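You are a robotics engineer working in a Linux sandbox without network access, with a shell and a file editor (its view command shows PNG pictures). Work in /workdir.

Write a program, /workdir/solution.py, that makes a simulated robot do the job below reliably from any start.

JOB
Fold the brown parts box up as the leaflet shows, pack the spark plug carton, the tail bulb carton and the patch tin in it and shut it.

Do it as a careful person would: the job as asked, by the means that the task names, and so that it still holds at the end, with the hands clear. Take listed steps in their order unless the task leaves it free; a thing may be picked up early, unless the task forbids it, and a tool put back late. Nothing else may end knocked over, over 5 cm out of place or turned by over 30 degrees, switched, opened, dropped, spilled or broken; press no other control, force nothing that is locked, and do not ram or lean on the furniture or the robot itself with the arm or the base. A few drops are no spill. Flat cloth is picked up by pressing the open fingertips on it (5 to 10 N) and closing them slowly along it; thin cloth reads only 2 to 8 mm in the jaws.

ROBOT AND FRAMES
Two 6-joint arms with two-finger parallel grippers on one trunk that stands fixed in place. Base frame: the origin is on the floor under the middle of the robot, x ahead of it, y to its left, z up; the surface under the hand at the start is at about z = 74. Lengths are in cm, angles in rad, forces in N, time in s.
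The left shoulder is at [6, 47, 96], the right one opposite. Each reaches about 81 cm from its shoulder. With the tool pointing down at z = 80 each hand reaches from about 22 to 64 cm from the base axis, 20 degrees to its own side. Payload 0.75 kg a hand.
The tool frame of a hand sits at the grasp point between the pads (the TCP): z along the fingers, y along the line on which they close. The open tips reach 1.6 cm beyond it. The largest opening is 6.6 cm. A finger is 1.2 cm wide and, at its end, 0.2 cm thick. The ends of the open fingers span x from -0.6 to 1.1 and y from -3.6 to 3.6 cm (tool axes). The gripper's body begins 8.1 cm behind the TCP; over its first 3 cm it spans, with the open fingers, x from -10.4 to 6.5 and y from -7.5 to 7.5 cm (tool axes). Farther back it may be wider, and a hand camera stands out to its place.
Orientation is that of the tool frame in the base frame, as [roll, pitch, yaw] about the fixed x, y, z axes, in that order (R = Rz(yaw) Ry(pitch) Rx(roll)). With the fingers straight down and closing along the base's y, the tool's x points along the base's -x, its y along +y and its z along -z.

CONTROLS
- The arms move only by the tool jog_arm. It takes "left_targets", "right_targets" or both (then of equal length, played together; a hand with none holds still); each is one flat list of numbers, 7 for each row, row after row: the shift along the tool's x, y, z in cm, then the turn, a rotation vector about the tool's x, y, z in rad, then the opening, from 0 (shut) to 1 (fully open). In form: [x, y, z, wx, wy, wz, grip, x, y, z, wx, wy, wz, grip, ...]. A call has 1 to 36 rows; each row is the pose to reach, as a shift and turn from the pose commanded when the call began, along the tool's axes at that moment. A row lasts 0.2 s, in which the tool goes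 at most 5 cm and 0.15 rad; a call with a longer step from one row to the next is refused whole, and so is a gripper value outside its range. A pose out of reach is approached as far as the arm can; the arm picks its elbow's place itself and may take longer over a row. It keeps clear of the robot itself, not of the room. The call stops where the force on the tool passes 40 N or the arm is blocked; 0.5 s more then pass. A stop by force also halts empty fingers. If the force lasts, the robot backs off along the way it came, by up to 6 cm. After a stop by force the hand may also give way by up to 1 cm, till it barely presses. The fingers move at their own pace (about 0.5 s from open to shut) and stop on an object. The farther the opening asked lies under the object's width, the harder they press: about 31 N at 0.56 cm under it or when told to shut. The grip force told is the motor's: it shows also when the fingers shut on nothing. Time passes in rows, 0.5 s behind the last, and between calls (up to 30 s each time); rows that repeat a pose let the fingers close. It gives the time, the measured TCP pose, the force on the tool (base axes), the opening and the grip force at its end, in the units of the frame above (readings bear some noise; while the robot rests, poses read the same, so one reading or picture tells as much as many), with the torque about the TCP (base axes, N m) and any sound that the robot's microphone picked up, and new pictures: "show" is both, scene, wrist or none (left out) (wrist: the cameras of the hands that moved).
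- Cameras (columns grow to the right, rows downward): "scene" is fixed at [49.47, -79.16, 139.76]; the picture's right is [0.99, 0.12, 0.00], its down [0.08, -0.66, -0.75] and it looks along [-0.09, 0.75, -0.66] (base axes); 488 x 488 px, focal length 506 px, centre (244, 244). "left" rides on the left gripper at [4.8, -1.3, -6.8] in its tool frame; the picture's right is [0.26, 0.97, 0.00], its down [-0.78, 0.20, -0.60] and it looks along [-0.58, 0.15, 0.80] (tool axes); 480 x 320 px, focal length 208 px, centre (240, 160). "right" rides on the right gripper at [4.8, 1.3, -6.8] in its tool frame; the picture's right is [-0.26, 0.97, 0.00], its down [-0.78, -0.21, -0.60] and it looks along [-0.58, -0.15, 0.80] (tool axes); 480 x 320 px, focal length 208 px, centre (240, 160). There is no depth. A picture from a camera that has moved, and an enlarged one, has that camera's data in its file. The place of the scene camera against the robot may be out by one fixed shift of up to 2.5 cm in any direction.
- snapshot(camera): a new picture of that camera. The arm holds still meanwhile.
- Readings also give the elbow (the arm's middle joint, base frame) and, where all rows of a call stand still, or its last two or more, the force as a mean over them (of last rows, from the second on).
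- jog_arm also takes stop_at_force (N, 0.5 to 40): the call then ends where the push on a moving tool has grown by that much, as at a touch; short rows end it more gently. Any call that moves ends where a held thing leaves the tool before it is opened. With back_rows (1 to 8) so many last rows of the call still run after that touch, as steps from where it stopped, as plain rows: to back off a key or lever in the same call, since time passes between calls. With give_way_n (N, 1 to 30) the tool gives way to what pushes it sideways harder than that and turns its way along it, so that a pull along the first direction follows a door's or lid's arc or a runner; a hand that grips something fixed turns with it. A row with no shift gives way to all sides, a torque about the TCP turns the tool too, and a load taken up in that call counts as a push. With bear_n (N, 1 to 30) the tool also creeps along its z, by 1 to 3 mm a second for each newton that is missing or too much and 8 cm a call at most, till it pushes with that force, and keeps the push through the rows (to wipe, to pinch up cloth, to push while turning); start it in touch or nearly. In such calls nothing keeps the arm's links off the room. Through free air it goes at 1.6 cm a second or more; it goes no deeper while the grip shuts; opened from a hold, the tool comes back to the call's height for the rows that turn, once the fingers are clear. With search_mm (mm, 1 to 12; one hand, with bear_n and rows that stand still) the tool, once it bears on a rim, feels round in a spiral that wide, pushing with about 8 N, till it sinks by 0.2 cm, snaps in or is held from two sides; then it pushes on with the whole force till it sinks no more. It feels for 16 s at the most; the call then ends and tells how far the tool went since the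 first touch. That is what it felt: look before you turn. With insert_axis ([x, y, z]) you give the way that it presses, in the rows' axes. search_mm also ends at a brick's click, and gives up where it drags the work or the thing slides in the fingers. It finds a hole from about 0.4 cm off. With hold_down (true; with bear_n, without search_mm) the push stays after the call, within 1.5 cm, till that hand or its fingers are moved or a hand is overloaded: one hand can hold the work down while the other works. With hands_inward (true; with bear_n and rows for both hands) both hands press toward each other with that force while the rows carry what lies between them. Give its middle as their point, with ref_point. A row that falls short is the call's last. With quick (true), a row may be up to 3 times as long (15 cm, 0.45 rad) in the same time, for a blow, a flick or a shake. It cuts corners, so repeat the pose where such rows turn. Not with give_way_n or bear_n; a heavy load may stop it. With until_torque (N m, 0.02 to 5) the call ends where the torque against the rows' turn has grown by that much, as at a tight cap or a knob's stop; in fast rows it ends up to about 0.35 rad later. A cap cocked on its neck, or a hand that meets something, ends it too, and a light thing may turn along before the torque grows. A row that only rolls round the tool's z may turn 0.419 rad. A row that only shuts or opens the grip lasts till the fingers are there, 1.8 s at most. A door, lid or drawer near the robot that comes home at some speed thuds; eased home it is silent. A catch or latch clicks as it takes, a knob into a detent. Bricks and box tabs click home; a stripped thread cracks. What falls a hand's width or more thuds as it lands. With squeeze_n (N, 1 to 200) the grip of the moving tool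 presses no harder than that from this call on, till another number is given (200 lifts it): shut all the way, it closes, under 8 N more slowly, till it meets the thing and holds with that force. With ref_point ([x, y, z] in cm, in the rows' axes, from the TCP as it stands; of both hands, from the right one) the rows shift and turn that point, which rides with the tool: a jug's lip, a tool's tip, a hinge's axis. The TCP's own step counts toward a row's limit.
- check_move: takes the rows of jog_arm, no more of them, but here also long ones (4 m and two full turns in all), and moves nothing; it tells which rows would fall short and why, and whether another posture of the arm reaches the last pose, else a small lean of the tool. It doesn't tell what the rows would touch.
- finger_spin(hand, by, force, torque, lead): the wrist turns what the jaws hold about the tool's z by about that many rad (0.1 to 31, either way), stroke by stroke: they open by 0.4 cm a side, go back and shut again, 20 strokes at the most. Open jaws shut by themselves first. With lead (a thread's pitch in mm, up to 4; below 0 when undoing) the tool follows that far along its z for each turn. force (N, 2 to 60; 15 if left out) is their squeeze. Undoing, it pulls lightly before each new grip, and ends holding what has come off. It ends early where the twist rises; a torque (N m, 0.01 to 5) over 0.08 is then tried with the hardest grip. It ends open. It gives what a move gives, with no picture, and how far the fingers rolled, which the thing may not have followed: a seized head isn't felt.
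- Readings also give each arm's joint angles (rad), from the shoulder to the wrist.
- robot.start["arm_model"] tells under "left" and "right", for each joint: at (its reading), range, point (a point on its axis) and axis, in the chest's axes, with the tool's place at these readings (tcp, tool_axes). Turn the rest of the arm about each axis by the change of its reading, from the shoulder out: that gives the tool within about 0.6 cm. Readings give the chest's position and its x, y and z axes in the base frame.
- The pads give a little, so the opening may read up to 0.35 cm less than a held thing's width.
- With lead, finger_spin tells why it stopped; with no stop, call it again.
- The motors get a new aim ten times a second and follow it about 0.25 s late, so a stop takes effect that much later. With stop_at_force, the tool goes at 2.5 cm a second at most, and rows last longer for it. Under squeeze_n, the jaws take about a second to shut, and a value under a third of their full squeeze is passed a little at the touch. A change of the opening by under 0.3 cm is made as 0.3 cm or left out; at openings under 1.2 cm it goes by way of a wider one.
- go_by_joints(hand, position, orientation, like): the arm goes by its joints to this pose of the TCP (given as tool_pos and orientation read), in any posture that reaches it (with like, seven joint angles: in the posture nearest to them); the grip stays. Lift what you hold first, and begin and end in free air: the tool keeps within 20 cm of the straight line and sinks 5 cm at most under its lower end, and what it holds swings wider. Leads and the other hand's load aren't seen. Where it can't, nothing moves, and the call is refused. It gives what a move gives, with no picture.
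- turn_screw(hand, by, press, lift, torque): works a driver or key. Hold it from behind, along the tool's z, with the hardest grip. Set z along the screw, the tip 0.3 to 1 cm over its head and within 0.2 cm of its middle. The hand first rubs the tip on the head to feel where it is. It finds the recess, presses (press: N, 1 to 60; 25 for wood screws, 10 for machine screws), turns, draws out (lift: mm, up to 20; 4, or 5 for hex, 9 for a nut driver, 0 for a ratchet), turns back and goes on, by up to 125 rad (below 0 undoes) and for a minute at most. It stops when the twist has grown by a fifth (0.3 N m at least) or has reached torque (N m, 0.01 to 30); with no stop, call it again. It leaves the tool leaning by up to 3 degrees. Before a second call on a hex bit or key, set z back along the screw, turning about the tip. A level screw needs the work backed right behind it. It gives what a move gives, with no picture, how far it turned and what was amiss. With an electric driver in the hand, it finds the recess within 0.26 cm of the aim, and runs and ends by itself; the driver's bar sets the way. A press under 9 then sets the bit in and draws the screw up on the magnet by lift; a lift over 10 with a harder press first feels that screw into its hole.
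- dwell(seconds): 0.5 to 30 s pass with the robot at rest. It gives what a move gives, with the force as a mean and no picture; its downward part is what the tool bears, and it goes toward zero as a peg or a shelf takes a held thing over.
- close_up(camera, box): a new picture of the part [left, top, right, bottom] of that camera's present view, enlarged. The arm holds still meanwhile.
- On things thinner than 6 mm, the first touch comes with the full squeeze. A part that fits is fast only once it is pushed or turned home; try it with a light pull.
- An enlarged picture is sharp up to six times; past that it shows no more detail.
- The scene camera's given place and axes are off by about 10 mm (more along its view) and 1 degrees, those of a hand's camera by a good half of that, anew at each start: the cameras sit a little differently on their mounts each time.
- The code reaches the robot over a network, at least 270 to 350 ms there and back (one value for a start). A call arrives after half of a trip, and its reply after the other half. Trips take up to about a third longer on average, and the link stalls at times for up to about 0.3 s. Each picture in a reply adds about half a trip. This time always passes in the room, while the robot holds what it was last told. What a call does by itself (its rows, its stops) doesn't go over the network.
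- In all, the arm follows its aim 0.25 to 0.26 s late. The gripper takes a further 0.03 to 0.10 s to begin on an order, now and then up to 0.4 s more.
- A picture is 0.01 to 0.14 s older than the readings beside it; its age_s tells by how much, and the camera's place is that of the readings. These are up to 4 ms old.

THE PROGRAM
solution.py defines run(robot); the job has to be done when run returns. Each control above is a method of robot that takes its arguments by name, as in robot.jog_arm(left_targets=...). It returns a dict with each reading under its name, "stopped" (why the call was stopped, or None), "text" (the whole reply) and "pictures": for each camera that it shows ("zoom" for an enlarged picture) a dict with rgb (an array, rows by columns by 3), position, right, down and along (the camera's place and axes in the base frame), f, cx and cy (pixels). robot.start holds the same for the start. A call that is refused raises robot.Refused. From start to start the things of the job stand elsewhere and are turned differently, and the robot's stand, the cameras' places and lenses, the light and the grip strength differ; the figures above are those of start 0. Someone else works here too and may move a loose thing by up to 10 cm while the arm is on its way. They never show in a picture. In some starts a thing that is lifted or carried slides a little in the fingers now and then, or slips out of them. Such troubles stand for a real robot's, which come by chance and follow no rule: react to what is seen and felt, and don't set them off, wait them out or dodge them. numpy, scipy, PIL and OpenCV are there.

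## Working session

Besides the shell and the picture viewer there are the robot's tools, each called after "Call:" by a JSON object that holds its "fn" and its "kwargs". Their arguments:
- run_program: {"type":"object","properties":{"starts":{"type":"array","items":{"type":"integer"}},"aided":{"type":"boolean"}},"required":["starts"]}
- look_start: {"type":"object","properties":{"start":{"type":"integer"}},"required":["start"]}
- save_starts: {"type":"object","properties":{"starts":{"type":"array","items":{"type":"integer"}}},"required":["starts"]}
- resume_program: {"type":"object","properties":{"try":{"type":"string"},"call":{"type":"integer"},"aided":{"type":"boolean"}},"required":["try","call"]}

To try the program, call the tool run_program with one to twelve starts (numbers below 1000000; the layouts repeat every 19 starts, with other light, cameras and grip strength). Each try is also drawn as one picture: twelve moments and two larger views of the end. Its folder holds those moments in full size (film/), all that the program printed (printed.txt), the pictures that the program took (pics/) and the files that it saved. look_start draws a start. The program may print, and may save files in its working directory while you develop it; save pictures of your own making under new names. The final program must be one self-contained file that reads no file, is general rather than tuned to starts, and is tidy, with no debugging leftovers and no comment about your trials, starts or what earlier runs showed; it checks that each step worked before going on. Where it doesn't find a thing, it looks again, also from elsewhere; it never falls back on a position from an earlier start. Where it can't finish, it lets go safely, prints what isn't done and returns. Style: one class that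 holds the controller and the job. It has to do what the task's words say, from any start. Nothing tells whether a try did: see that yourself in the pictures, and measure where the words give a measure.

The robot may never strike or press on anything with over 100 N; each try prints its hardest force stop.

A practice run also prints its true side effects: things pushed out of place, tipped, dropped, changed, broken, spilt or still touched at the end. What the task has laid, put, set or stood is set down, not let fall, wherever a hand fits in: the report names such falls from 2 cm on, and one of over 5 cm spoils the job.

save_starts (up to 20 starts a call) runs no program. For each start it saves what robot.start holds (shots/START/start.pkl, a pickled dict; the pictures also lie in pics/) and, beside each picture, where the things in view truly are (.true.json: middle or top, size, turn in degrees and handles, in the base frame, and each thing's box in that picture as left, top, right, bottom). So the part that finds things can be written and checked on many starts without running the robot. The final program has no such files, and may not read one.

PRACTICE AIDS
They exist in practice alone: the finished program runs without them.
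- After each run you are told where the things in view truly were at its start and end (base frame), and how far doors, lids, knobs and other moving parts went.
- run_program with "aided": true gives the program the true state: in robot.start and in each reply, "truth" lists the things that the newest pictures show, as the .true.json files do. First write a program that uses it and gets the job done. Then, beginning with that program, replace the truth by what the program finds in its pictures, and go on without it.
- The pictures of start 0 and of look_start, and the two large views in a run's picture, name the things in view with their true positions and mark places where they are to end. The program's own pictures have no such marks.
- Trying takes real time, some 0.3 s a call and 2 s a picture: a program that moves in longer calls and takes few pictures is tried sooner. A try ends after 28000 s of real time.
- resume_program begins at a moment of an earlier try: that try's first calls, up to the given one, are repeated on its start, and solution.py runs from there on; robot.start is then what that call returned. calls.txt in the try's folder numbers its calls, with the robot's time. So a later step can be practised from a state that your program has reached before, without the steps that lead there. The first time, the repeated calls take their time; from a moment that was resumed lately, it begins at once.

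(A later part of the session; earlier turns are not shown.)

Call:
{"fn": "run_program", "kwargs": {"starts": [609,615,608,623,625,626,629,630,631,632,637,639], "aided": true}}

```text
start 609: the program ran to its end; ended at 1895 s after 768 calls; force stops 0; side effects: none; picture: runs/105_start609/film.png
truly, at the start (base frame, cm): brown parts box middle [41.2, -0.1, 74.1], turned 144.0 degrees; spark plug carton middle [30.3, 32.7, 75.2], turned -140.0 degrees; brown parts box inside top [41.1, -0.2, 74.3], turned 144.0 degrees; tail bulb carton middle [44.2, 29.4, 75.3], turned 157.0 degrees; patch tin middle [42.1, -42.8, 75.0], turned -33.0 degrees; brown parts box right front ear middle [37.5, 15.4, 74.1], turned to -0.0 degrees (shut 90.0, open 0.0); brown parts box right side middle [31.4, 7.2, 74.1], turned to 0.0 degrees (shut 90.0, open 0.0); brown parts box wall top middle [49.0, 10.5, 74.1], turned to -0.0 degrees (shut 90.0, open 0.0); brown parts box inner wall middle [50.7, 12.8, 74.1], turned to -0.0 degrees (shut 90.0, open 0.0); brown parts box front wall middle [47.3, 8.2, 74.1], turned to -0.0 degrees (shut 90.0, open 0.0); brown parts box back wall middle [35.2, -8.3, 74.1], turned to -0.0 degrees (shut 90.0, open 0.0); brown parts box lid middle [29.4, -16.1, 74.1], turned to -0.0 degrees (shut 90.0, open 0.0); brown parts box left lid wing middle [38.2, -23.0, 74.1], turned to 0.0 degrees (shut 90.0, open 0.0); brown parts box right lid wing middle [20.2, -9.8, 74.1], turned to 0.0 degrees (shut 90.0, open 0.0); brown parts box left back ear middle [45.0, -15.5, 74.1], turned to 0.0 degrees (shut 90.0, open 0.0); brown parts box right back ear middle [25.4, -1.0, 74.1], turned to 0.0 degrees (shut 90.0, open 0.0)
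truly, at the end (base frame, cm): brown parts box middle [40.8, -0.1, 74.1], turned 179.0 degrees; brown parts box back wall middle [40.6, -7.8, 76.7], turned to 90.0 degrees (shut 90.0, open 0.0); brown parts box right lid wing middle [31.6, -0.2, 77.1], turned to 92.9 degrees (shut 90.0, open 0.0); brown parts box right side middle [31.1, 0.0, 76.7], turned to 89.7 degrees (shut 90.0, open 0.0); brown parts box lid middle [40.7, -0.6, 79.0], turned to 91.7 degrees (shut 90.0, open 0.0); brown parts box right front ear middle [34.1, 7.3, 76.7], turned to 89.6 degrees (shut 90.0, open 0.0); brown parts box wall top middle [40.9, 7.2, 79.3], turned to 80.9 degrees (shut 90.0, open 0.0); brown parts box front wall middle [40.9, 7.6, 76.7], turned to 89.5 degrees (shut 90.0, open 0.0)
truly, parts that move: brown parts box right front ear turns from 90 (shut) to 0 (open) degrees: -0 at the start, -42.4 to 151.7 on the way, 89.6 at the end; brown parts box right side turns from 90 (shut) to 0 (open) degrees: 0 at the start, 0 to 150.2 on the way, 89.7 at the end; brown parts box wall top turns from 90 (shut) to 0 (open) degrees: -0 at the start, -0.1 to 96.9 on the way, 80.9 at the end; brown parts box inner wall turns from 90 (shut) to 0 (open) degrees: -0 at the start, -0 to 108.4 on the way, 98.2 at the end; brown parts box front wall turns from 90 (shut) to 0 (open) degrees: -0 at the start, -1.8 to 90.5 on the way, 89.5 at the end; brown parts box back wall turns from 90 (shut) to 0 (open) degrees: -0 at the start, -1.6 to 90.5 on the way, 90 at the end; brown parts box lid turns from 90 (shut) to 0 (open) degrees: -0 at the start, -0.6 to 91.7 on the way, 91.7 at the end; brown parts box left lid wing turns from 90 (shut) to 0 (open) degrees: 0 at the start, 0 to 160.4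 on the way, 95.2 at the end
40 calibrate; 66 clear_table; 288 fold_sides; 357 fold_ears; 450 fold_front; 598 fold_lid_flaps; 634 raise_back; 711 pack; 766 shut; END back=90 lid=92 flap=89? nw=93 fw=95? box(40.8,-0.1,179)t0

start 615: the program ran to its end; ended at 1902 s after 765 calls; force stops 0; side effects: none; picture: runs/105_start615/film.png
truly, at the start (base frame, cm): brown parts box middle [39.2, 11.3, 74.1], turned -149.0 degrees; spark plug carton middle [32.6, 51.9, 75.2], turned 81.0 degrees; brown parts box inside top [39.3, 11.2, 74.3], turned -149.0 degrees; tail bulb carton middle [59.4, 38.6, 75.3], turned 76.0 degrees; patch tin middle [42.4, -25.3, 75.0], turned -12.0 degrees; brown parts box right back ear middle [33.9, -3.7, 74.1], turned to 0.0 degrees (shut 90.0, open 0.0); brown parts box right side middle [28.7, 5.1, 74.1], turned to 0.0 degrees (shut 90.0, open 0.0); brown parts box left front ear middle [44.5, 26.3, 74.1], turned to -0.0 degrees (shut 90.0, open 0.0); brown parts box inner wall middle [31.1, 25.0, 74.1], turned to -0.0 degrees (shut 90.0, open 0.0); brown parts box wall top middle [32.6, 22.6, 74.1], turned to -0.0 degrees (shut 90.0, open 0.0); brown parts box front wall middle [34.0, 20.1, 74.1], turned to -0.0 degrees (shut 90.0, open 0.0); brown parts box right lid wing middle [39.9, -11.8, 74.1], turned to 0.0 degrees (shut 90.0, open 0.0); brown parts box back wall middle [44.4, 2.5, 74.1], turned to -0.0 degrees (shut 90.0, open 0.0); brown parts box right front ear middle [23.5, 13.9, 74.1], turned to -0.0 degrees (shut 90.0, open 0.0); brown parts box left side middle [49.8, 17.5, 74.1], turned to 0.0 degrees (shut 90.0, open 0.0); brown parts box lid middle [49.4, -5.9, 74.1], turned to 0.0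 degrees (shut 90.0, open 0.0)
truly, at the end (base frame, cm): brown parts box middle [40.7, 0.7, 74.1], turned -180.0 degrees
truly, parts that move: brown parts box right back ear turns from 90 (shut) to 0 (open) degrees: 0 at the start, -34.5 to 151.9 on the way, 89.5 at the end; brown parts box right side turns from 90 (shut) to 0 (open) degrees: 0 at the start, 0 to 148 on the way, 89.8 at the end; brown parts box left front ear turns from 90 (shut) to 0 (open) degrees: -0 at the start, -28.6 to 149.4 on the way, 89.6 at the end; brown parts box inner wall turns from 90 (shut) to 0 (open) degrees: -0 at the start, -1.3 to 108.3 on the way, 92.4 at the end; brown parts box wall top turns from 90 (shut) to 0 (open) degrees: -0 at the start, -0 to 97.3 on the way, 86.8 at the end; brown parts box front wall turns from 90 (shut) to 0 (open) degrees: -0 at the start, -1.3 to 90.6 on the way, 89.4 at the end; brown parts box right lid wing turns from 90 (shut) to 0 (open) degrees: 0 at the start, 0 to 161 on the way, 94.2 at the end; brown parts box back wall turns from 90 (shut) to 0 (open) degrees: -0 at the start, -1.6 to 90.5 on the way, 87.7 at the end
40 calibrate; 72 clear_table; 295 fold_sides; 364 fold_ears; 433 fold_front; 595 fold_lid_flaps; 632 raise_back; 708 pack; 763 shut; END back=88? lid=94? flap=86? nw=94? fw=95? box(40.7,0.7,180)t0

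start 608: the program ran to its end; ended at 1928 s after 788 calls; force stops 1, the hardest at 40 N; side effects: none; picture: runs/105_start608/film.png
truly, at the start (base frame, cm): brown parts box middle [41.0, 0.4, 74.1], turned 140.0 degrees; spark plug carton middle [34.9, 30.4, 75.2], turned -156.0 degrees; brown parts box inside top [40.9, 0.3, 74.3], turned 140.0 degrees; tail bulb carton middle [50.9, 29.5, 75.3], turned -24.0 degrees; patch tin middle [48.5, -41.1, 75.0], turned -18.0 degrees; brown parts box back wall middle [34.4, -7.4, 74.1], turned to -0.0 degrees (shut 90.0, open 0.0); brown parts box lid middle [28.2, -14.9, 74.1], turned to -0.0 degrees (shut 90.0, open 0.0); brown parts box left back ear middle [43.9, -15.2, 74.1], turned to 0.0 degrees (shut 90.0, open 0.0); brown parts box left lid wing middle [36.6, -22.2, 74.1], turned to 0.0 degrees (shut 90.0, open 0.0); brown parts box right back ear middle [25.1, 0.4, 74.1], turned to 0.0 degrees (shut 90.0, open 0.0); brown parts box right lid wing middle [19.5, -8.0, 74.1], turned to 0.0 degrees (shut 90.0, open 0.0); brown parts box lid flap middle [22.3, -22.0, 74.1], turned to 0.0 degrees (shut 90.0, open 0.0); brown parts box left side middle [50.4, -7.4, 74.1], turned to 0.0 degrees (shut 90.0, open 0.0); brown parts box right side middle [31.6, 8.3, 74.1], turned to 0.0 degrees (shut 90.0, open 0.0); brown parts box right front ear middle [38.1, 16.1, 74.1], turned to -0.0 degrees (shut 90.0, open 0.0); brown parts box front wall middle [47.5, 8.3, 74.1], turned to -0.0 degrees (shut 90.0, open 0.0)
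truly, at the end (base frame, cm): brown parts box middle [40.9, 0.6, 74.1], turned 180.0 degrees; brown parts box back wall middle [40.9, -7.1, 76.7], turned to 87.7 degrees (shut 90.0, open 0.0); brown parts box right lid wing middle [31.7, 0.2, 77.0], turned to 90.7 degrees (shut 90.0, open 0.0); brown parts box right side middle [31.3, 0.6, 76.7], turned to 89.9 degrees (shut 90.0, open 0.0); brown parts box lid middle [40.9, -0.1, 78.9], turned to 94.9 degrees (shut 90.0, open 0.0); brown parts box right front ear middle [34.2, 8.0, 76.7], turned to 89.6 degrees (shut 90.0, open 0.0); brown parts box wall top middle [40.9, 8.0, 79.3], turned to 80.8 degrees (shut 90.0, open 0.0)
truly, parts that move: brown parts box back wall turns from 90 (shut) to 0 (open) degrees: -0 at the start, -1.7 to 90.5 on the way, 87.7 at the end; brown parts box lid turns from 90 (shut) to 0 (open) degrees: -0 at the start, -0.6 to 94.9 on the way, 94.9 at the end; brown parts box left back ear turns from 90 (shut) to 0 (open) degrees: 0 at the start, -37.2 to 151.2 on the way, 89.5 at the end; brown parts box left lid wing turns from 90 (shut) to 0 (open) degrees: 0 at the start, 0 to 159.3 on the way, 94.6 at the end; brown parts box right back ear turns from 90 (shut) to 0 (open) degrees: 0 at the start, -39.2 to 150.9 on the way, 89.5 at the end; brown parts box right lid wing turns from 90 (shut) to 0 (open) degrees: 0 at the start, 0 to 155.3 on the way, 90.7 at the end; brown parts box lid flap turns from 90 (shut) to 0 (open) degrees: 0 at the start, 0 to 108.3 on the way, 84.8 at the end; brown parts box left side turns from 90 (shut) to 0 (open) degrees: 0 at the start, 0 to 149.1 on the way, 89.9 at the end
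40 calibrate; 67 clear_table; 254 WITHDRAW the hand was stopped; 345 fold_sides; 415 fold_ears; 463 fold_front; 618 fold_lid_flaps; 655 raise_back; 731 pack; 786 shut; END back=88 lid=95 flap=85? nw=91 fw=95? box(40.9,0.6,180)t0

start 623: the program ran to its end; ended at 1654 s after 657 calls; force stops 0; side effects: none; picture: runs/105_start623/film.png
truly, at the start (base frame, cm): brown parts box middle [39.9, 0.5, 74.1], turned -163.0 degrees; spark plug carton middle [39.3, 38.8, 75.2], turned 155.0 degrees; brown parts box inside top [39.9, 0.3, 74.3], turned -163.0 degrees; tail bulb carton middle [35.6, 28.6, 75.3], turned 108.0 degrees; patch tin middle [30.5, -37.9, 75.0], turned 158.0 degrees; brown parts box right back ear middle [31.2, -12.8, 74.1], turned to 0.0 degrees (shut 90.0, open 0.0); brown parts box right side middle [28.2, -3.1, 74.1], turned to 0.0 degrees (shut 90.0, open 0.0); brown parts box back wall middle [42.9, -9.3, 74.1], turned to -0.0 degrees (shut 90.0, open 0.0); brown parts box right lid wing middle [35.1, -22.2, 74.1], turned to 0.0 degrees (shut 90.0, open 0.0); brown parts box lid middle [45.7, -18.6, 74.1], turned to 0.0 degrees (shut 90.0, open 0.0); brown parts box inner wall middle [35.2, 15.7, 74.1], turned to -0.0 degrees (shut 90.0, open 0.0); brown parts box right front ear middle [25.2, 6.7, 74.1], turned to -0.0 degrees (shut 90.0, open 0.0); brown parts box wall top middle [36.0, 13.0, 74.1], turned to -0.0 degrees (shut 90.0, open 0.0); brown parts box front wall middle [36.9, 10.2, 74.1], turned to -0.0 degrees (shut 90.0, open 0.0); brown parts box left front ear middle [48.5, 13.8, 74.1], turned to -0.0 degrees (shut 90.0, open 0.0); brown parts box left back ear middle [54.5, -5.7, 74.1], turned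 to 0.0 degrees (shut 90.0, open 0.0)
truly, at the end (base frame, cm): brown parts box middle [40.8, 0.9, 74.1], turned -179.0 degrees; brown parts box wall top middle [40.7, 8.2, 79.3], turned to 80.6 degrees (shut 90.0, open 0.0)
truly, parts that move: brown parts box right back ear turns from 90 (shut) to 0 (open) degrees: 0 at the start, -41.9 to 151.2 on the way, 89.5 at the end; brown parts box right side turns from 90 (shut) to 0 (open) degrees: 0 at the start, 0 to 150.1 on the way, 89.9 at the end; brown parts box back wall turns from 90 (shut) to 0 (open) degrees: -0 at the start, -2.2 to 90.5 on the way, 88.6 at the end; brown parts box right lid wing turns from 90 (shut) to 0 (open) degrees: 0 at the start, 0 to 157.8 on the way, 91.8 at the end; brown parts box lid turns from 90 (shut) to 0 (open) degrees: 0 at the start, -0.7 to 93.9 on the way, 93.9 at the end; brown parts box inner wall turns from 90 (shut) to 0 (open) degrees: -0 at the start, -0.8 to 105.3 on the way, 98.5 at the end; brown parts box right front ear turns from 90 (shut) to 0 (open) degrees: -0 at the start, -41.9 to 151.2 on the way, 89.6 at the end; brown parts box wall top turns from 90 (shut) to 0 (open) degrees: -0 at the start, -0 to 97.6 on the way, 80.6 at the end
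40 calibrate; 88 clear_table; 266 fold_sides; 330 fold_ears; 389 fold_front; 496 fold_lid_flaps; 535 raise_back; 601 pack; 655 shut; END back=89? lid=94? flap=86? nw=92? fw=95? box(40.8,0.9,181)t0

start 625: the program ran to its end; ended at 1826 s after 748 calls; force stops 0; side effects: none; picture: runs/105_start625/film.png
truly, at the start (base frame, cm): brown parts box middle [39.6, 4.1, 74.1], turned -160.0 degrees; spark plug carton middle [32.5, 31.2, 75.2], turned 96.0 degrees; brown parts box inside top [39.6, 4.0, 74.3], turned -160.0 degrees; tail bulb carton middle [46.8, 35.1, 75.3], turned -47.0 degrees; patch tin middle [33.7, -30.9, 75.0], turned 126.0 degrees; brown parts box right back ear middle [31.5, -9.5, 74.1], turned to 0.0 degrees (shut 90.0, open 0.0); brown parts box right lid wing middle [35.8, -18.7, 74.1], turned to 0.0 degrees (shut 90.0, open 0.0); brown parts box back wall middle [43.0, -5.5, 74.1], turned to -0.0 degrees (shut 90.0, open 0.0); brown parts box inner wall middle [34.3, 19.2, 74.1], turned to -0.0 degrees (shut 90.0, open 0.0); brown parts box right side middle [28.1, 0.1, 74.1], turned to 0.0 degrees (shut 90.0, open 0.0); brown parts box wall top middle [35.2, 16.5, 74.1], turned to -0.0 degrees (shut 90.0, open 0.0); brown parts box lid middle [46.2, -14.6, 74.1], turned to 0.0 degrees (shut 90.0, open 0.0); brown parts box left front ear middle [47.7, 17.9, 74.1], turned to -0.0 degrees (shut 90.0, open 0.0); brown parts box front wall middle [36.2, 13.8, 74.1], turned to -0.0 degrees (shut 90.0, open 0.0); brown parts box lid flap middle [49.3, -23.4, 74.1], turned to 0.0 degrees (shut 90.0, open 0.0); brown parts box right front ear middle [24.7, 9.7, 74.1], turned to -0.0 degrees (shut 90.0, open 0.0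)
truly, at the end (base frame, cm): brown parts box middle [40.7, 0.4, 74.1], turned -180.0 degrees; brown parts box back wall middle [40.8, -7.2, 76.7], turned to 90.2 degrees (shut 90.0, open 0.0); brown parts box right lid wing middle [31.6, 0.2, 77.1], turned to 91.9 degrees (shut 90.0, open 0.0); brown parts box right side middle [31.1, 0.4, 76.7], turned to 89.8 degrees (shut 90.0, open 0.0); brown parts box lid middle [40.7, 0.0, 79.0], turned to 91.5 degrees (shut 90.0, open 0.0); brown parts box right front ear middle [33.9, 7.7, 76.7], turned to 89.6 degrees (shut 90.0, open 0.0); brown parts box wall top middle [40.7, 7.8, 79.3], turned to 81.6 degrees (shut 90.0, open 0.0)
truly, parts that move: brown parts box right back ear turns from 90 (shut) to 0 (open) degrees: 0 at the start, -31.9 to 151.6 on the way, 89.7 at the end; brown parts box right lid wing turns from 90 (shut) to 0 (open) degrees: 0 at the start, 0 to 157.2 on the way, 91.9 at the end; brown parts box back wall turns from 90 (shut) to 0 (open) degrees: -0 at the start, -1.8 to 90.5 on the way, 90.2 at the end; brown parts box inner wall turns from 90 (shut) to 0 (open) degrees: -0 at the start, -0 to 106.1 on the way, 97.5 at the end; brown parts box right side turns from 90 (shut) to 0 (open) degrees: 0 at the start, 0 to 147.8 on the way, 89.8 at the end; brown parts box wall top turns from 90 (shut) to 0 (open) degrees: -0 at the start, -0 to 97.3 on the way, 81.6 at the end; brown parts box lid turns from 90 (shut) to 0 (open) degrees: 0 at the start, -0.5 to 91.5 on the way, 91.5 at the end; brown parts box left front ear turns from 90 (shut) to 0 (open) degrees: -0 at the start, -18.4 to 149.4 on the way, 89.6 at the end
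38 calibrate; 84 clear_table; 307 fold_sides; 377 fold_ears; 436 fold_front; 582 fold_lid_flaps; 619 raise_back; 691 pack; 746 shut; END back=90 lid=92 flap=89? nw=92 fw=94? box(40.7,0.4,180)t0

start 626: the program ran to its end; ended at 1726 s after 678 calls; force stops 0; side effects: none; picture: runs/105_start626/film.png
truly, at the start (base frame, cm): brown parts box middle [45.6, 20.7, 74.1], turned 167.0 degrees; spark plug carton middle [69.8, 33.7, 75.2], turned -106.0 degrees; brown parts box inside top [45.6, 20.6, 74.3], turned 167.0 degrees; tail bulb carton middle [50.7, 45.6, 75.3], turned -37.0 degrees; patch tin middle [47.0, -32.1, 75.0], turned -114.0 degrees; brown parts box wall top middle [48.5, 33.5, 74.1], turned to -0.0 degrees (shut 90.0, open 0.0); brown parts box front wall middle [47.9, 30.7, 74.1], turned to -0.0 degrees (shut 90.0, open 0.0); brown parts box inner wall middle [49.1, 36.3, 74.1], turned to -0.0 degrees (shut 90.0, open 0.0); brown parts box right front ear middle [36.0, 33.4, 74.1], turned to -0.0 degrees (shut 90.0, open 0.0); brown parts box right lid wing middle [30.3, 3.5, 74.1], turned to 0.0 degrees (shut 90.0, open 0.0); brown parts box right side middle [33.7, 23.4, 74.1], turned to -0.0 degrees (shut 90.0, open 0.0); brown parts box lid middle [41.2, 1.3, 74.1], turned to -0.0 degrees (shut 90.0, open 0.0); brown parts box lid flap middle [39.1, -7.7, 74.1], turned to 0.0 degrees (shut 90.0, open 0.0); brown parts box right back ear middle [31.5, 13.5, 74.1], turned to 0.0 degrees (shut 90.0, open 0.0); brown parts box left front ear middle [59.8, 28.0, 74.1], turned to -0.0 degrees (shut 90.0, open 0.0); brown parts box back wall middle [43.3, 10.8, 74.1], turned to -0.0 degrees (shut 90.0, open 0.0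)
truly, at the end (base frame, cm): brown parts box middle [40.9, 0.1, 74.1], turned 179.0 degrees; brown parts box wall top middle [40.9, 7.5, 79.3], turned to 81.1 degrees (shut 90.0, open 0.0); brown parts box front wall middle [40.9, 7.8, 76.7], turned to 89.5 degrees (shut 90.0, open 0.0); brown parts box inner wall middle [40.9, 7.1, 76.8], turned to 98.0 degrees (shut 90.0, open 0.0); brown parts box lid flap middle [40.9, 6.8, 76.8], turned to 89.1 degrees (shut 90.0, open 0.0); brown parts box right side middle [31.2, 0.2, 76.7], turned to 89.3 degrees (shut 90.0, open 0.0); brown parts box right lid wing middle [31.7, 0.0, 77.1], turned to 90.2 degrees (shut 90.0, open 0.0); brown parts box lid middle [40.9, -0.3, 79.1], turned to 91.1 degrees (shut 90.0, open 0.0); brown parts box right back ear middle [34.0, -7.1, 76.7], turned to 89.8 degrees (shut 90.0, open 0.0)
truly, parts that move: brown parts box wall top turns from 90 (shut) to 0 (open) degrees: -0 at the start, -0.1 to 97.6 on the way, 81.1 at the end; brown parts box front wall turns from 90 (shut) to 0 (open) degrees: -0 at the start, -0.7 to 90.6 on the way, 89.5 at the end; brown parts box inner wall turns from 90 (shut) to 0 (open) degrees: -0 at the start, -0 to 108.2 on the way, 98 at the end; brown parts box right front ear turns from 90 (shut) to 0 (open) degrees: -0 at the start, -25 to 151.2 on the way, 89.6 at the end; brown parts box right lid wing turns from 90 (shut) to 0 (open) degrees: 0 at the start, 0 to 154.2 on the way, 90.2 at the end; brown parts box right side turns from 90 (shut) to 0 (open) degrees: -0 at the start, -0 to 145.3 on the way, 89.3 at the end; brown parts box lid turns from 90 (shut) to 0 (open) degrees: -0 at the start, -0.6 to 91.1 on the way, 91.1 at the end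; brown parts box lid flap turns from 90 (shut) to 0 (open) degrees: 0 at the start, 0 to 112 on the way, 89.1 at the end
40 calibrate; 72 clear_table; 274 fold_sides; 337 fold_ears; 388 fold_front; 512 fold_lid_flaps; 547 raise_back; 621 pack; 676 shut; END back=90? lid=91 flap=89 nw=90 fw=90? box(40.9,0.1,179)t0

start 629: the program ran to its end; ended at 1797 s after 692 calls; force stops 0; side effects: none; picture: runs/105_start629/film.png
truly, at the start (base frame, cm): brown parts box middle [46.4, 1.6, 74.1], turned 13.0 degrees; spark plug carton middle [28.2, 33.7, 75.2], turned 90.0 degrees; brown parts box inside top [46.3, 1.7, 74.3], turned 13.0 degrees; tail bulb carton middle [45.5, 43.5, 75.3], turned -152.0 degrees; patch tin middle [27.2, -21.5, 75.0], turned 177.0 degrees; brown parts box left front ear middle [36.8, -11.2, 74.1], turned to -0.0 degrees (shut 90.0, open 0.0); brown parts box left side middle [34.5, -1.2, 74.1], turned to 0.0 degrees (shut 90.0, open 0.0); brown parts box lid flap middle [39.8, 30.0, 74.1], turned to 0.0 degrees (shut 90.0, open 0.0); brown parts box front wall middle [48.7, -8.4, 74.1], turned to -0.0 degrees (shut 90.0, open 0.0); brown parts box lid middle [41.9, 21.0, 74.1], turned to 0.0 degrees (shut 90.0, open 0.0); brown parts box wall top middle [49.4, -11.2, 74.1], turned to -0.0 degrees (shut 90.0, open 0.0); brown parts box left back ear middle [32.2, 8.7, 74.1], turned to 0.0 degrees (shut 90.0, open 0.0); brown parts box inner wall middle [50.0, -14.0, 74.1], turned to -0.0 degrees (shut 90.0, open 0.0); brown parts box left lid wing middle [30.9, 18.7, 74.1], turned to 0.0 degrees (shut 90.0, open 0.0); brown parts box right lid wing middle [52.7, 23.8, 74.1], turned to 0.0 degrees (shut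 90.0, open 0.0); brown parts box back wall middle [44.1, 11.5, 74.1], turned to -0.0 degrees (shut 90.0, open 0.0)
truly, at the end (base frame, cm): brown parts box middle [41.5, -0.5, 74.1], turned -1.0 degrees; brown parts box wall top middle [41.4, -7.9, 79.3], turned to 81.6 degrees (shut 90.0, open 0.0)
truly, parts that move: brown parts box left front ear turns from 90 (shut) to 0 (open) degrees: -0 at the start, -40.3 to 150.8 on the way, 89.6 at the end; brown parts box left side turns from 90 (shut) to 0 (open) degrees: 0 at the start, 0 to 149.8 on the way, 89.9 at the end; brown parts box lid flap turns from 90 (shut) to 0 (open) degrees: 0 at the start, 0 to 112.5 on the way, 86.7 at the end; brown parts box front wall turns from 90 (shut) to 0 (open) degrees: -0 at the start, -1.2 to 90.5 on the way, 89.5 at the end; brown parts box lid turns from 90 (shut) to 0 (open) degrees: 0 at the start, -0.9 to 93 on the way, 93 at the end; brown parts box wall top turns from 90 (shut) to 0 (open) degrees: -0 at the start, -0 to 97.5 on the way, 81.6 at the end; brown parts box left back ear turns from 90 (shut) to 0 (open) degrees: 0 at the start, -40.3 to 151.4 on the way, 89.5 at the end; brown parts box inner wall turns from 90 (shut) to 0 (open) degrees: -0 at the start, -0.2 to 108.3 on the way, 97.5 at the end
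40 calibrate; 63 clear_table; 263 fold_sides; 340 fold_ears; 436 fold_front; 534 fold_lid_flaps; 570 raise_back; 640 pack; 690 shut; END back=88? lid=93? flap=87? nw=94? fw=92? box(41.5,0.5,181)t0

start 630: the program ran to its end; ended at 1790 s after 715 calls; force stops 0; side effects: none; picture: runs/105_start630/film.png
truly, at the start (base frame, cm): brown parts box middle [45.1, 3.0, 74.1], turned -168.0 degrees; spark plug carton middle [37.4, 37.3, 75.2], turned -154.0 degrees; brown parts box inside top [45.2, 2.8, 74.3], turned -168.0 degrees; tail bulb carton middle [46.9, 32.5, 75.3], turned -95.0 degrees; patch tin middle [31.0, -23.9, 75.0], turned 3.0 degrees; brown parts box right side middle [33.2, 0.5, 74.1], turned to 0.0 degrees (shut 90.0, open 0.0); brown parts box right back ear middle [35.2, -9.4, 74.1], turned to 0.0 degrees (shut 90.0, open 0.0); brown parts box right front ear middle [31.1, 10.6, 74.1], turned to -0.0 degrees (shut 90.0, open 0.0); brown parts box inner wall middle [41.9, 18.6, 74.1], turned to -0.0 degrees (shut 90.0, open 0.0); brown parts box right lid wing middle [38.3, -19.1, 74.1], turned to 0.0 degrees (shut 90.0, open 0.0); brown parts box back wall middle [47.2, -7.1, 74.1], turned to -0.0 degrees (shut 90.0, open 0.0); brown parts box wall top middle [42.5, 15.8, 74.1], turned to -0.0 degrees (shut 90.0, open 0.0); brown parts box front wall middle [43.1, 13.0, 74.1], turned to -0.0 degrees (shut 90.0, open 0.0); brown parts box lid middle [49.1, -16.6, 74.1], turned to 0.0 degrees (shut 90.0, open 0.0); brown parts box left front ear middle [55.0, 15.4, 74.1], turned to -0.0 degrees (shut 90.0, open 0.0); brown parts box left side middle [57.1, 5.4, 74.1], turned to 0.0 degrees (shut 90.0, open 0.0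)
truly, at the end (base frame, cm): brown parts box middle [40.8, 0.3, 74.1], turned 180.0 degrees; brown parts box right front ear middle [34.1, 7.7, 76.7], turned to 89.6 degrees (shut 90.0, open 0.0); brown parts box wall top middle [40.8, 7.7, 79.3], turned to 80.0 degrees (shut 90.0, open 0.0); brown parts box front wall middle [40.8, 8.0, 76.7], turned to 89.5 degrees (shut 90.0, open 0.0)
truly, parts that move: brown parts box right side turns from 90 (shut) to 0 (open) degrees: 0 at the start, 0 to 146.9 on the way, 89.5 at the end; brown parts box right back ear turns from 90 (shut) to 0 (open) degrees: 0 at the start, -27.9 to 151.2 on the way, 89.8 at the end; brown parts box right front ear turns from 90 (shut) to 0 (open) degrees: -0 at the start, -27.9 to 151.6 on the way, 89.6 at the end; brown parts box inner wall turns from 90 (shut) to 0 (open) degrees: -0 at the start, -0.7 to 106.1 on the way, 99.1 at the end; brown parts box right lid wing turns from 90 (shut) to 0 (open) degrees: 0 at the start, 0 to 154.5 on the way, 90.3 at the end; brown parts box back wall turns from 90 (shut) to 0 (open) degrees: -0 at the start, -1.8 to 90.5 on the way, 90.3 at the end; brown parts box wall top turns from 90 (shut) to 0 (open) degrees: -0 at the start, -0.1 to 97.1 on the way, 80 at the end; brown parts box front wall turns from 90 (shut) to 0 (open) degrees: -0 at the start, -2.1 to 90.5 on the way, 89.5 at the end
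40 calibrate; 82 clear_table; 263 fold_sides; 333 fold_ears; 411 fold_front; 551 fold_lid_flaps; 589 raise_back; 661 pack; 713 shut; END back=90? lid=92? flap=88? nw=90? fw=94? box(40.8,0.3,180)t0

start 631: the program ran to its end; ended at 1697 s after 689 calls; force stops 0; side effects: none; picture: runs/105_start631/film.png
truly, at the start (base frame, cm): brown parts box middle [46.8, 9.3, 74.1], turned 155.0 degrees; spark plug carton middle [33.9, 34.6, 75.2], turned 39.0 degrees; brown parts box inside top [46.8, 9.1, 74.3], turned 155.0 degrees; tail bulb carton middle [43.3, 35.3, 75.3], turned -34.0 degrees; patch tin middle [54.6, -27.5, 75.0], turned -180.0 degrees; brown parts box lid middle [38.4, -8.8, 74.1], turned to 0.0 degrees (shut 90.0, open 0.0); brown parts box right lid wing middle [28.2, -4.4, 74.1], turned to 0.0 degrees (shut 90.0, open 0.0); brown parts box back wall middle [42.5, 0.0, 74.1], turned to -0.0 degrees (shut 90.0, open 0.0); brown parts box right back ear middle [31.5, 5.2, 74.1], turned to 0.0 degrees (shut 90.0, open 0.0); brown parts box right front ear middle [40.1, 23.7, 74.1], turned to -0.0 degrees (shut 90.0, open 0.0); brown parts box right side middle [35.8, 14.4, 74.1], turned to 0.0 degrees (shut 90.0, open 0.0); brown parts box lid flap middle [34.5, -17.2, 74.1], turned to 0.0 degrees (shut 90.0, open 0.0); brown parts box left lid wing middle [48.4, -13.8, 74.1], turned to 0.0 degrees (shut 90.0, open 0.0); brown parts box left back ear middle [53.6, -5.1, 74.1], turned to 0.0 degrees (shut 90.0, open 0.0); brown parts box front wall middle [51.2, 18.6, 74.1], turned to -0.0 degrees (shut 90.0, open 0.0); brown parts box wall top middle [52.4, 21.2, 74.1], turned to -0.0 degrees (shut 90.0, open 0.0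)
truly, at the end (base frame, cm): brown parts box right back ear middle [33.8, -7.2, 76.7], turned to 89.4 degrees (shut 90.0, open 0.0); brown parts box wall top middle [40.5, 7.5, 79.3], turned to 80.6 degrees (shut 90.0, open 0.0)
truly, parts that move: brown parts box lid turns from 90 (shut) to 0 (open) degrees: 0 at the start, -0.5 to 93.7 on the way, 93.7 at the end; brown parts box right lid wing turns from 90 (shut) to 0 (open) degrees: 0 at the start, 0 to 163.1 on the way, 95.1 at the end; brown parts box back wall turns from 90 (shut) to 0 (open) degrees: -0 at the start, -1.6 to 90.5 on the way, 87.6 at the end; brown parts box right back ear turns from 90 (shut) to 0 (open) degrees: 0 at the start, -25.3 to 151.2 on the way, 89.4 at the end; brown parts box right front ear turns from 90 (shut) to 0 (open) degrees: -0 at the start, -25.3 to 151.2 on the way, 89.6 at the end; brown parts box right side turns from 90 (shut) to 0 (open) degrees: 0 at the start, 0 to 145.4 on the way, 89.6 at the end; brown parts box lid flap turns from 90 (shut) to 0 (open) degrees: 0 at the start, 0 to 107.9 on the way, 86 at the end; brown parts box left lid wing turns from 90 (shut) to 0 (open) degrees: 0 at the start, 0 to 156.2 on the way, 90.6 at the end
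40 calibrate; 82 clear_table; 285 fold_sides; 352 fold_ears; 411 fold_front; 523 fold_lid_flaps; 561 raise_back; 634 pack; 687 shut; END back=88? lid=94? flap=86? nw=95? fw=91? box(40.6,0.2,180)t0

start 632: the program ran to its end; ended at 1839 s after 748 calls; force stops 0; side effects: none; picture: runs/105_start632/film.png
truly, at the start (base frame, cm): brown parts box middle [44.8, 17.2, 74.1], turned 150.0 degrees; spark plug carton middle [29.0, 36.7, 75.2], turned -131.0 degrees; brown parts box inside top [44.7, 17.0, 74.3], turned 150.0 degrees; tail bulb carton middle [54.2, 43.1, 75.3], turned -140.0 degrees; patch tin middle [48.5, -29.6, 75.0], turned -14.0 degrees; brown parts box lid middle [34.9, -0.1, 74.1], turned to 0.0 degrees (shut 90.0, open 0.0); brown parts box lid flap middle [30.2, -8.1, 74.1], turned to 0.0 degrees (shut 90.0, open 0.0); brown parts box left lid wing middle [44.4, -5.9, 74.1], turned to 0.0 degrees (shut 90.0, open 0.0); brown parts box back wall middle [39.7, 8.3, 74.1], turned to -0.0 degrees (shut 90.0, open 0.0); brown parts box right lid wing middle [25.0, 5.2, 74.1], turned to 0.0 degrees (shut 90.0, open 0.0); brown parts box left back ear middle [50.3, 2.3, 74.1], turned to 0.0 degrees (shut 90.0, open 0.0); brown parts box right back ear middle [29.2, 14.5, 74.1], turned to 0.0 degrees (shut 90.0, open 0.0); brown parts box right front ear middle [39.4, 32.1, 74.1], turned to -0.0 degrees (shut 90.0, open 0.0); brown parts box right side middle [34.2, 23.3, 74.1], turned to 0.0 degrees (shut 90.0, open 0.0); brown parts box front wall middle [49.9, 26.0, 74.1], turned to -0.0 degrees (shut 90.0, open 0.0); brown parts box left side middle [55.4, 11.1, 74.1], turned to 0.0 degrees (shut 90.0, open 0.0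)
truly, at the end (base frame, cm): brown parts box middle [41.0, 0.6, 74.1], turned -179.0 degrees; brown parts box back wall middle [41.1, -7.2, 76.7], turned to 87.4 degrees (shut 90.0, open 0.0); brown parts box right lid wing middle [31.8, 0.2, 77.4], turned to 89.4 degrees (shut 90.0, open 0.0); brown parts box right side middle [31.3, 0.5, 76.7], turned to 89.8 degrees (shut 90.0, open 0.0); brown parts box lid middle [41.0, -0.1, 79.3], turned to 91.7 degrees (shut 90.0, open 0.0); brown parts box right front ear middle [34.2, 7.9, 76.7], turned to 89.6 degrees (shut 90.0, open 0.0); brown parts box wall top middle [40.9, 8.0, 79.3], turned to 81.4 degrees (shut 90.0, open 0.0)
truly, parts that move: brown parts box lid turns from 90 (shut) to 0 (open) degrees: 0 at the start, -0.5 to 91.7 on the way, 91.7 at the end; brown parts box lid flap turns from 90 (shut) to 0 (open) degrees: 0 at the start, 0 to 110.4 on the way, 87.8 at the end; brown parts box left lid wing turns from 90 (shut) to 0 (open) degrees: 0 at the start, 0 to 157.9 on the way, 90.4 at the end; brown parts box back wall turns from 90 (shut) to 0 (open) degrees: -0 at the start, -1.4 to 90.5 on the way, 87.4 at the end; brown parts box right lid wing turns from 90 (shut) to 0 (open) degrees: 0 at the start, 0 to 153.1 on the way, 89.4 at the end; brown parts box left back ear turns from 90 (shut) to 0 (open) degrees: 0 at the start, -37.6 to 148.7 on the way, 89.4 at the end; brown parts box right back ear turns from 90 (shut) to 0 (open) degrees: 0 at the start, -27.9 to 149.6 on the way, 89.4 at the end; brown parts box right front ear turns from 90 (shut) to 0 (open) degrees: -0 at the start, -27.9 to 151.3 on the way, 89.6 at the end
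40 calibrate; 68 clear_table; 316 fold_sides; 394 fold_ears; 468 fold_front; 582 fold_lid_flaps; 617 raise_back; 690 pack; 746 shut; END back=87 lid=92 flap=88? nw=89 fw=90? box(41.0,0.6,181)t0

start 637: the program ran to its end; ended at 1927 s after 746 calls; force stops 0; side effects: none; picture: runs/105_start637/film.png
truly, at the start (base frame, cm): brown parts box middle [44.5, -3.0, 74.1], turned 15.0 degrees; spark plug carton middle [59.0, 29.3, 75.2], turned 5.0 degrees; brown parts box inside top [44.4, -2.9, 74.3], turned 15.0 degrees; tail bulb carton middle [40.6, 37.1, 75.3], turned -39.0 degrees; brown parts box left side middle [32.7, -6.2, 74.1], turned to 0.0 degrees (shut 90.0, open 0.0); brown parts box left front ear middle [35.4, -16.1, 74.1], turned to -0.0 degrees (shut 90.0, open 0.0); brown parts box left back ear middle [30.0, 3.6, 74.1], turned to 0.0 degrees (shut 90.0, open 0.0); brown parts box front wall middle [47.1, -12.9, 74.1], turned to -0.0 degrees (shut 90.0, open 0.0); brown parts box wall top middle [47.9, -15.7, 74.1], turned to -0.0 degrees (shut 90.0, open 0.0); brown parts box inner wall middle [48.7, -18.4, 74.1], turned to -0.0 degrees (shut 90.0, open 0.0); brown parts box back wall middle [41.8, 6.9, 74.1], turned to -0.0 degrees (shut 90.0, open 0.0); brown parts box left lid wing middle [28.4, 13.6, 74.1], turned to 0.0 degrees (shut 90.0, open 0.0); brown parts box lid middle [39.2, 16.2, 74.1], turned to 0.0 degrees (shut 90.0, open 0.0); brown parts box lid flap middle [36.8, 25.1, 74.1], turned to 0.0 degrees (shut 90.0, open 0.0); brown parts box right side middle [56.2, 0.2, 74.1], turned to 0.0 degrees (shut 90.0, open 0.0); brown parts box right front ear middle [58.9, -9.7, 74.1], turned to -0.0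 degrees (shut 90.0, open 0.0)
truly, at the end (base frame, cm): brown parts box middle [41.3, 0.1, 74.1], turned 0.0 degrees; brown parts box left front ear middle [34.5, -7.2, 76.7], turned to 89.6 degrees (shut 90.0, open 0.0); brown parts box wall top middle [41.2, -7.2, 79.3], turned to 81.6 degrees (shut 90.0, open 0.0)
truly, parts that move: brown parts box left side turns from 90 (shut) to 0 (open) degrees: 0 at the start, 0 to 146.9 on the way, 89.8 at the end; brown parts box left front ear turns from 90 (shut) to 0 (open) degrees: -0 at the start, -28 to 151.7 on the way, 89.6 at the end; brown parts box left back ear turns from 90 (shut) to 0 (open) degrees: 0 at the start, -28 to 151.5 on the way, 89.5 at the end; brown parts box front wall turns from 90 (shut) to 0 (open) degrees: -0 at the start, -2.3 to 90.5 on the way, 89.5 at the end; brown parts box wall top turns from 90 (shut) to 0 (open) degrees: -0 at the start, -0.1 to 97.3 on the way, 81.6 at the end; brown parts box inner wall turns from 90 (shut) to 0 (open) degrees: -0 at the start, -0.9 to 108.2 on the way, 97.5 at the end; brown parts box back wall turns from 90 (shut) to 0 (open) degrees: -0 at the start, -2.3 to 90.5 on the way, 87.7 at the end; brown parts box left lid wing turns from 90 (shut) to 0 (open) degrees: 0 at the start, 0 to 159.1 on the way, 93 at the end
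40 calibrate; 82 clear_table; 304 fold_sides; 380 fold_ears; 443 fold_front; 587 fold_lid_flaps; 625 raise_back; 694 pack; 744 shut; END back=88? lid=95? flap=85? nw=93? fw=90? box(41.3,-0.1,180)t0

start 639: the program ran to its end; ended at 1804 s after 704 calls; force stops 0; side effects: none; picture: runs/105_start639/film.png
truly, at the start (base frame, cm): brown parts box middle [41.5, -5.8, 74.1], turned 8.0 degrees; spark plug carton middle [27.4, 33.5, 75.2], turned -8.0 degrees; brown parts box inside top [41.5, -5.7, 74.3], turned 8.0 degrees; tail bulb carton middle [54.2, 29.2, 75.3], turned 81.0 degrees; patch tin middle [33.5, -41.6, 75.0], turned 3.0 degrees; brown parts box lid middle [38.8, 13.9, 74.1], turned to 0.0 degrees (shut 90.0, open 0.0); brown parts box lid flap middle [37.6, 23.1, 74.1], turned to 0.0 degrees (shut 90.0, open 0.0); brown parts box left lid wing middle [27.7, 12.7, 74.1], turned to 0.0 degrees (shut 90.0, open 0.0); brown parts box right lid wing middle [49.8, 15.7, 74.1], turned to 0.0 degrees (shut 90.0, open 0.0); brown parts box back wall middle [40.1, 4.3, 74.1], turned to -0.0 degrees (shut 90.0, open 0.0); brown parts box left back ear middle [28.1, 2.6, 74.1], turned to 0.0 degrees (shut 90.0, open 0.0); brown parts box right back ear middle [52.2, 5.9, 74.1], turned to 0.0 degrees (shut 90.0, open 0.0); brown parts box left front ear middle [30.8, -17.6, 74.1], turned to -0.0 degrees (shut 90.0, open 0.0); brown parts box left side middle [29.4, -7.5, 74.1], turned to 0.0 degrees (shut 90.0, open 0.0); brown parts box front wall middle [42.9, -16.0, 74.1], turned to -0.0 degrees (shut 90.0, open 0.0); brown parts box wall top middle [43.3, -18.8, 74.1], turned to -0.0 degrees (shut 90.0, open 0.0)
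truly, at the end (base frame, cm): brown parts box middle [41.0, -0.1, 74.1], turned 1.0 degrees
truly, parts that move: brown parts box lid turns from 90 (shut) to 0 (open) degrees: 0 at the start, -0.5 to 93.4 on the way, 93.4 at the end; brown parts box lid flap turns from 90 (shut) to 0 (open) degrees: 0 at the start, 0 to 107.8 on the way, 86.5 at the end; brown parts box left lid wing turns from 90 (shut) to 0 (open) degrees: 0 at the start, 0 to 158.7 on the way, 92.7 at the end; brown parts box right lid wing turns from 90 (shut) to 0 (open) degrees: 0 at the start, 0 to 158.1 on the way, 94 at the end; brown parts box back wall turns from 90 (shut) to 0 (open) degrees: -0 at the start, -1.9 to 90.5 on the way, 88.4 at the end; brown parts box left back ear turns from 90 (shut) to 0 (open) degrees: 0 at the start, -39.2 to 151.5 on the way, 89.5 at the end; brown parts box right back ear turns from 90 (shut) to 0 (open) degrees: 0 at the start, -27.9 to 148.6 on the way, 89.5 at the end; brown parts box left front ear turns from 90 (shut) to 0 (open) degrees: -0 at the start, -39.2 to 152.2 on the way, 89.6 at the end
40 calibrate; 94 clear_table; 255 fold_sides; 337 fold_ears; 388 fold_front; 503 fold_lid_flaps; 539 raise_back; 651 pack; 702 shut; END back=88? lid=93? flap=86? nw=93? fw=94? box(41.0,0.1,179)t0
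```

```bash
cd /workdir; cp -r src src_105; grep -h "anchor" runs/105_*/log.txt | awk 'NR%9==0' | cut -c1-150 | head -24; grep -c FAILED runs/105_*/log.txt | tr '\n' ' '; echo; grep -h "NOTE" runs/105_*/log.txt | grep -v click | cut -c1-150; sed -n '/^24[0-9]\|^25[0-6]/p' runs/105_start608/log.txt | cut -c1-200
```

```text
274 anchor l before [-0.1 -0.1 -0. ] [0.  0.2 0.3] trim [0. 0. 0.] after [-0.1 -0.1 -0.2] 
145 anchor l before [0.1 0.  0.3] [-0.1 -0.3 -0.1] trim [-0.1 -0.1 -0.1] after [ 0.1 -0.  -0. ] 
531 anchor r before [-0.1  0.2 -0.3] [0.1 0.3 0.4] trim [0. 0. 0.] after [-0.2  0.1 -0.5] 
292 anchor l before [-0.3  0.1 -0.9] [ 0.6  1.  -0.2] trim [-0.1  0.1 -0.2] after [-0.2  0.  -0.9] 
175 anchor l before [-0.2 -0.  -0.8] [0.8 0.1 0.1] trim [0. 0. 0.] after [-0.2  0.  -0.8] 
143 anchor l before [ 0.2 -0.  -0.3] [ 0.4 -0.4  0.3] trim [-0.2 -0.1  0. ] after [ 0.1 -0.2 -0.3] 
  5 anchor l before [0.3 0.2 0.3] [-0.4 -0.7 -0.1] trim [0. 0. 0.] after [0.1 0.  0.1] 
500 anchor r before [ 0.2  0.2 -0.1] [ 0.2 -0.  -0.3] trim [ 0.1 -0.2 -0.1] after [-0.1  0.2 -0.3] 
523 anchor l before [-0.   0.  -0.1] [ 0.3 -0.1 -0.1] trim [0. 0. 0.] after [ 0.  -0.  -0.1] 
362 anchor l before [-0.  -0.1  0.1] [-0.6 -0.4 -0. ] trim [-0.   0.  -0.1] after [-0.2  0.  -0.2] 
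150 anchor l before [0.1 0.1 0.1] [ 0.1 -0.2  0.4] trim [0. 0. 0.] after [ 0.1  0.1 -0.1] 
 22 anchor r before [0.2 0.1 0.4] [ 0.5 -0.5  0.1] trim [0. 0. 0.] after [0.2 0.1 0.4] 
528 anchor r before [-0.3  0.1 -0.1] [0.1 0.  0.2] trim [-0.  -0.   0.1] after [-0.3  0.  -0.5] 
278 anchor r before [-0.2  0.2 -0.7] [ 0.6  0.5 -0.2] trim [0. 0. 0.] after [-0.2  0.1 -0.7] 
456 anchor l before [-0.2  0.  -0.6] [-0.2  0.9  0.2] trim [0. 0. 0.] after [-0.2 -0.1 -1. ] 
runs/105_start608/log.txt:0 runs/105_start609/log.txt:0 runs/105_start615/log.txt:0 runs/105_start623/log.txt:0 runs/105_start625/log.txt:0 runs/105_start626/log.txt:0 runs/105_start629/log.txt:0 runs/105_start630/log.txt:0 runs/105_start631/log.txt:0 runs/105_start632/log.txt:0 runs/105_start637/log.txt:0 runs/105_start639/log.txt:0 
240     l [ 2.22  0.15 -2.4   6.6  20.  ] in [-0.95  0.4 ] out [5.57 0.11] w 6.53 sh 0.0 F [-4  1 25] ns=88 nfe=-18 nbe=-18? box(39.4,11.0,180)t0
241     l [ 2.22  0.15 -3.2   6.6  20.  ] in [-1.02  0.42] out [5.5  0.05] w 6.53 sh 1.0 F [ 6 -3 23] ns=88 nfe=-18 nbe=-18? box(39.4,11.0,180)t0
242     l [ 2.22  0.15 -2.7   6.6  20.  ] in [-0.89  0.46] out [5.61 0.16] w 6.5 sh 0.8 F [ 1  1 25] ns=88 nfe=-18 nbe=-18? box(39.4,11.0,180)t0
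243     l [ 2.32  0.15 -2.7   5.9  20.  ] in [-0.67  0.16] out [ 5.41 -0.13] w 6.08 sh 0.6 F [ 1  0 18] ns=88 nfe=-18 nbe=-18? box(39.6,11.1,179)t0
244     l [-0.67  0.3  38.    5.73 16.83  0.    4.93] in [-0.29  0.26] out [3.69 3.35] w 5.04 sh 0.4 F [-5  3 14] ns=88 nfe=-18 nbe=-18 fs=10 box(39.5,11.1,180)t0
245     l [-0.67  8.    0.    6.6 ] in [-0.66  8.28] out [5.94 8.3 ] w 6.6 sh 0.7 F [ 1  0 -2] ns=88 nfe=-18 nbe=-18 fs=10 box(39.2,11.1,180)t0
248 look ('far side',) moved 0.2 pose [ 39.4  10.6 179.7] err [ 0.22 -0.47 -0.28] share 0.99 [178, 154, 141] ns=88/88 nfe=-19/-18 nbe=-17/-18 fs=11/10
249     l [ 2.23  2.2  -2.6   6.6 ] in [-1.11  2.35] out [5.48 2.05] w 6.6 sh 0.4 F [ 5 -3  1] ns=88 nfe=-18 nbe=-18? fs=10 box(39.2,11.1,180)t0
250     l [ 2.23  0.15 -2.6   6.6  20.  ] in [-1.1   0.18] out [ 5.45 -0.13] w 6.55 sh 0.9 F [ 2 -2 23] ns=88 nfe=-18 nbe=-18? fs=10 box(39.2,11.1,180)t0
251     l [-1.07  0.3   0.    5.7  20.  ] in [-0.9   0.17] out [5.08 0.19] w 5.98 sh -0.0 F [-1  0 22] ns=88 nfe=-18 nbe=-18? fs=14 box(39.4,11.1,180)t0
252 STOPPED stopped in row 18 (left hand): the held thing left the tool; the comma [[1.2, -0.8, 0.6], [0.0, 0.1, 1.2]]
253     l [-0.9   0.3  38.    5.72 16.83  0.    4.92] in [-0.37  0.21] out [3.34 3.07] w 4.68 sh 0.5 F [-3  1 17] ns=88 nfe=-18 nbe=-18 fs=22 box(38.6,11.1,181)t0
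254 STOPPED stopped in row 12 (left hand): the force on the tool passed its limit  [[1.2, -0.8, 1.2], [0.3, 0.4, 0.3]]
254 WITHDRAW ns=88 nfe=-18 nbe=-18? fs=14 box(38.2,11.3,180)t0
```

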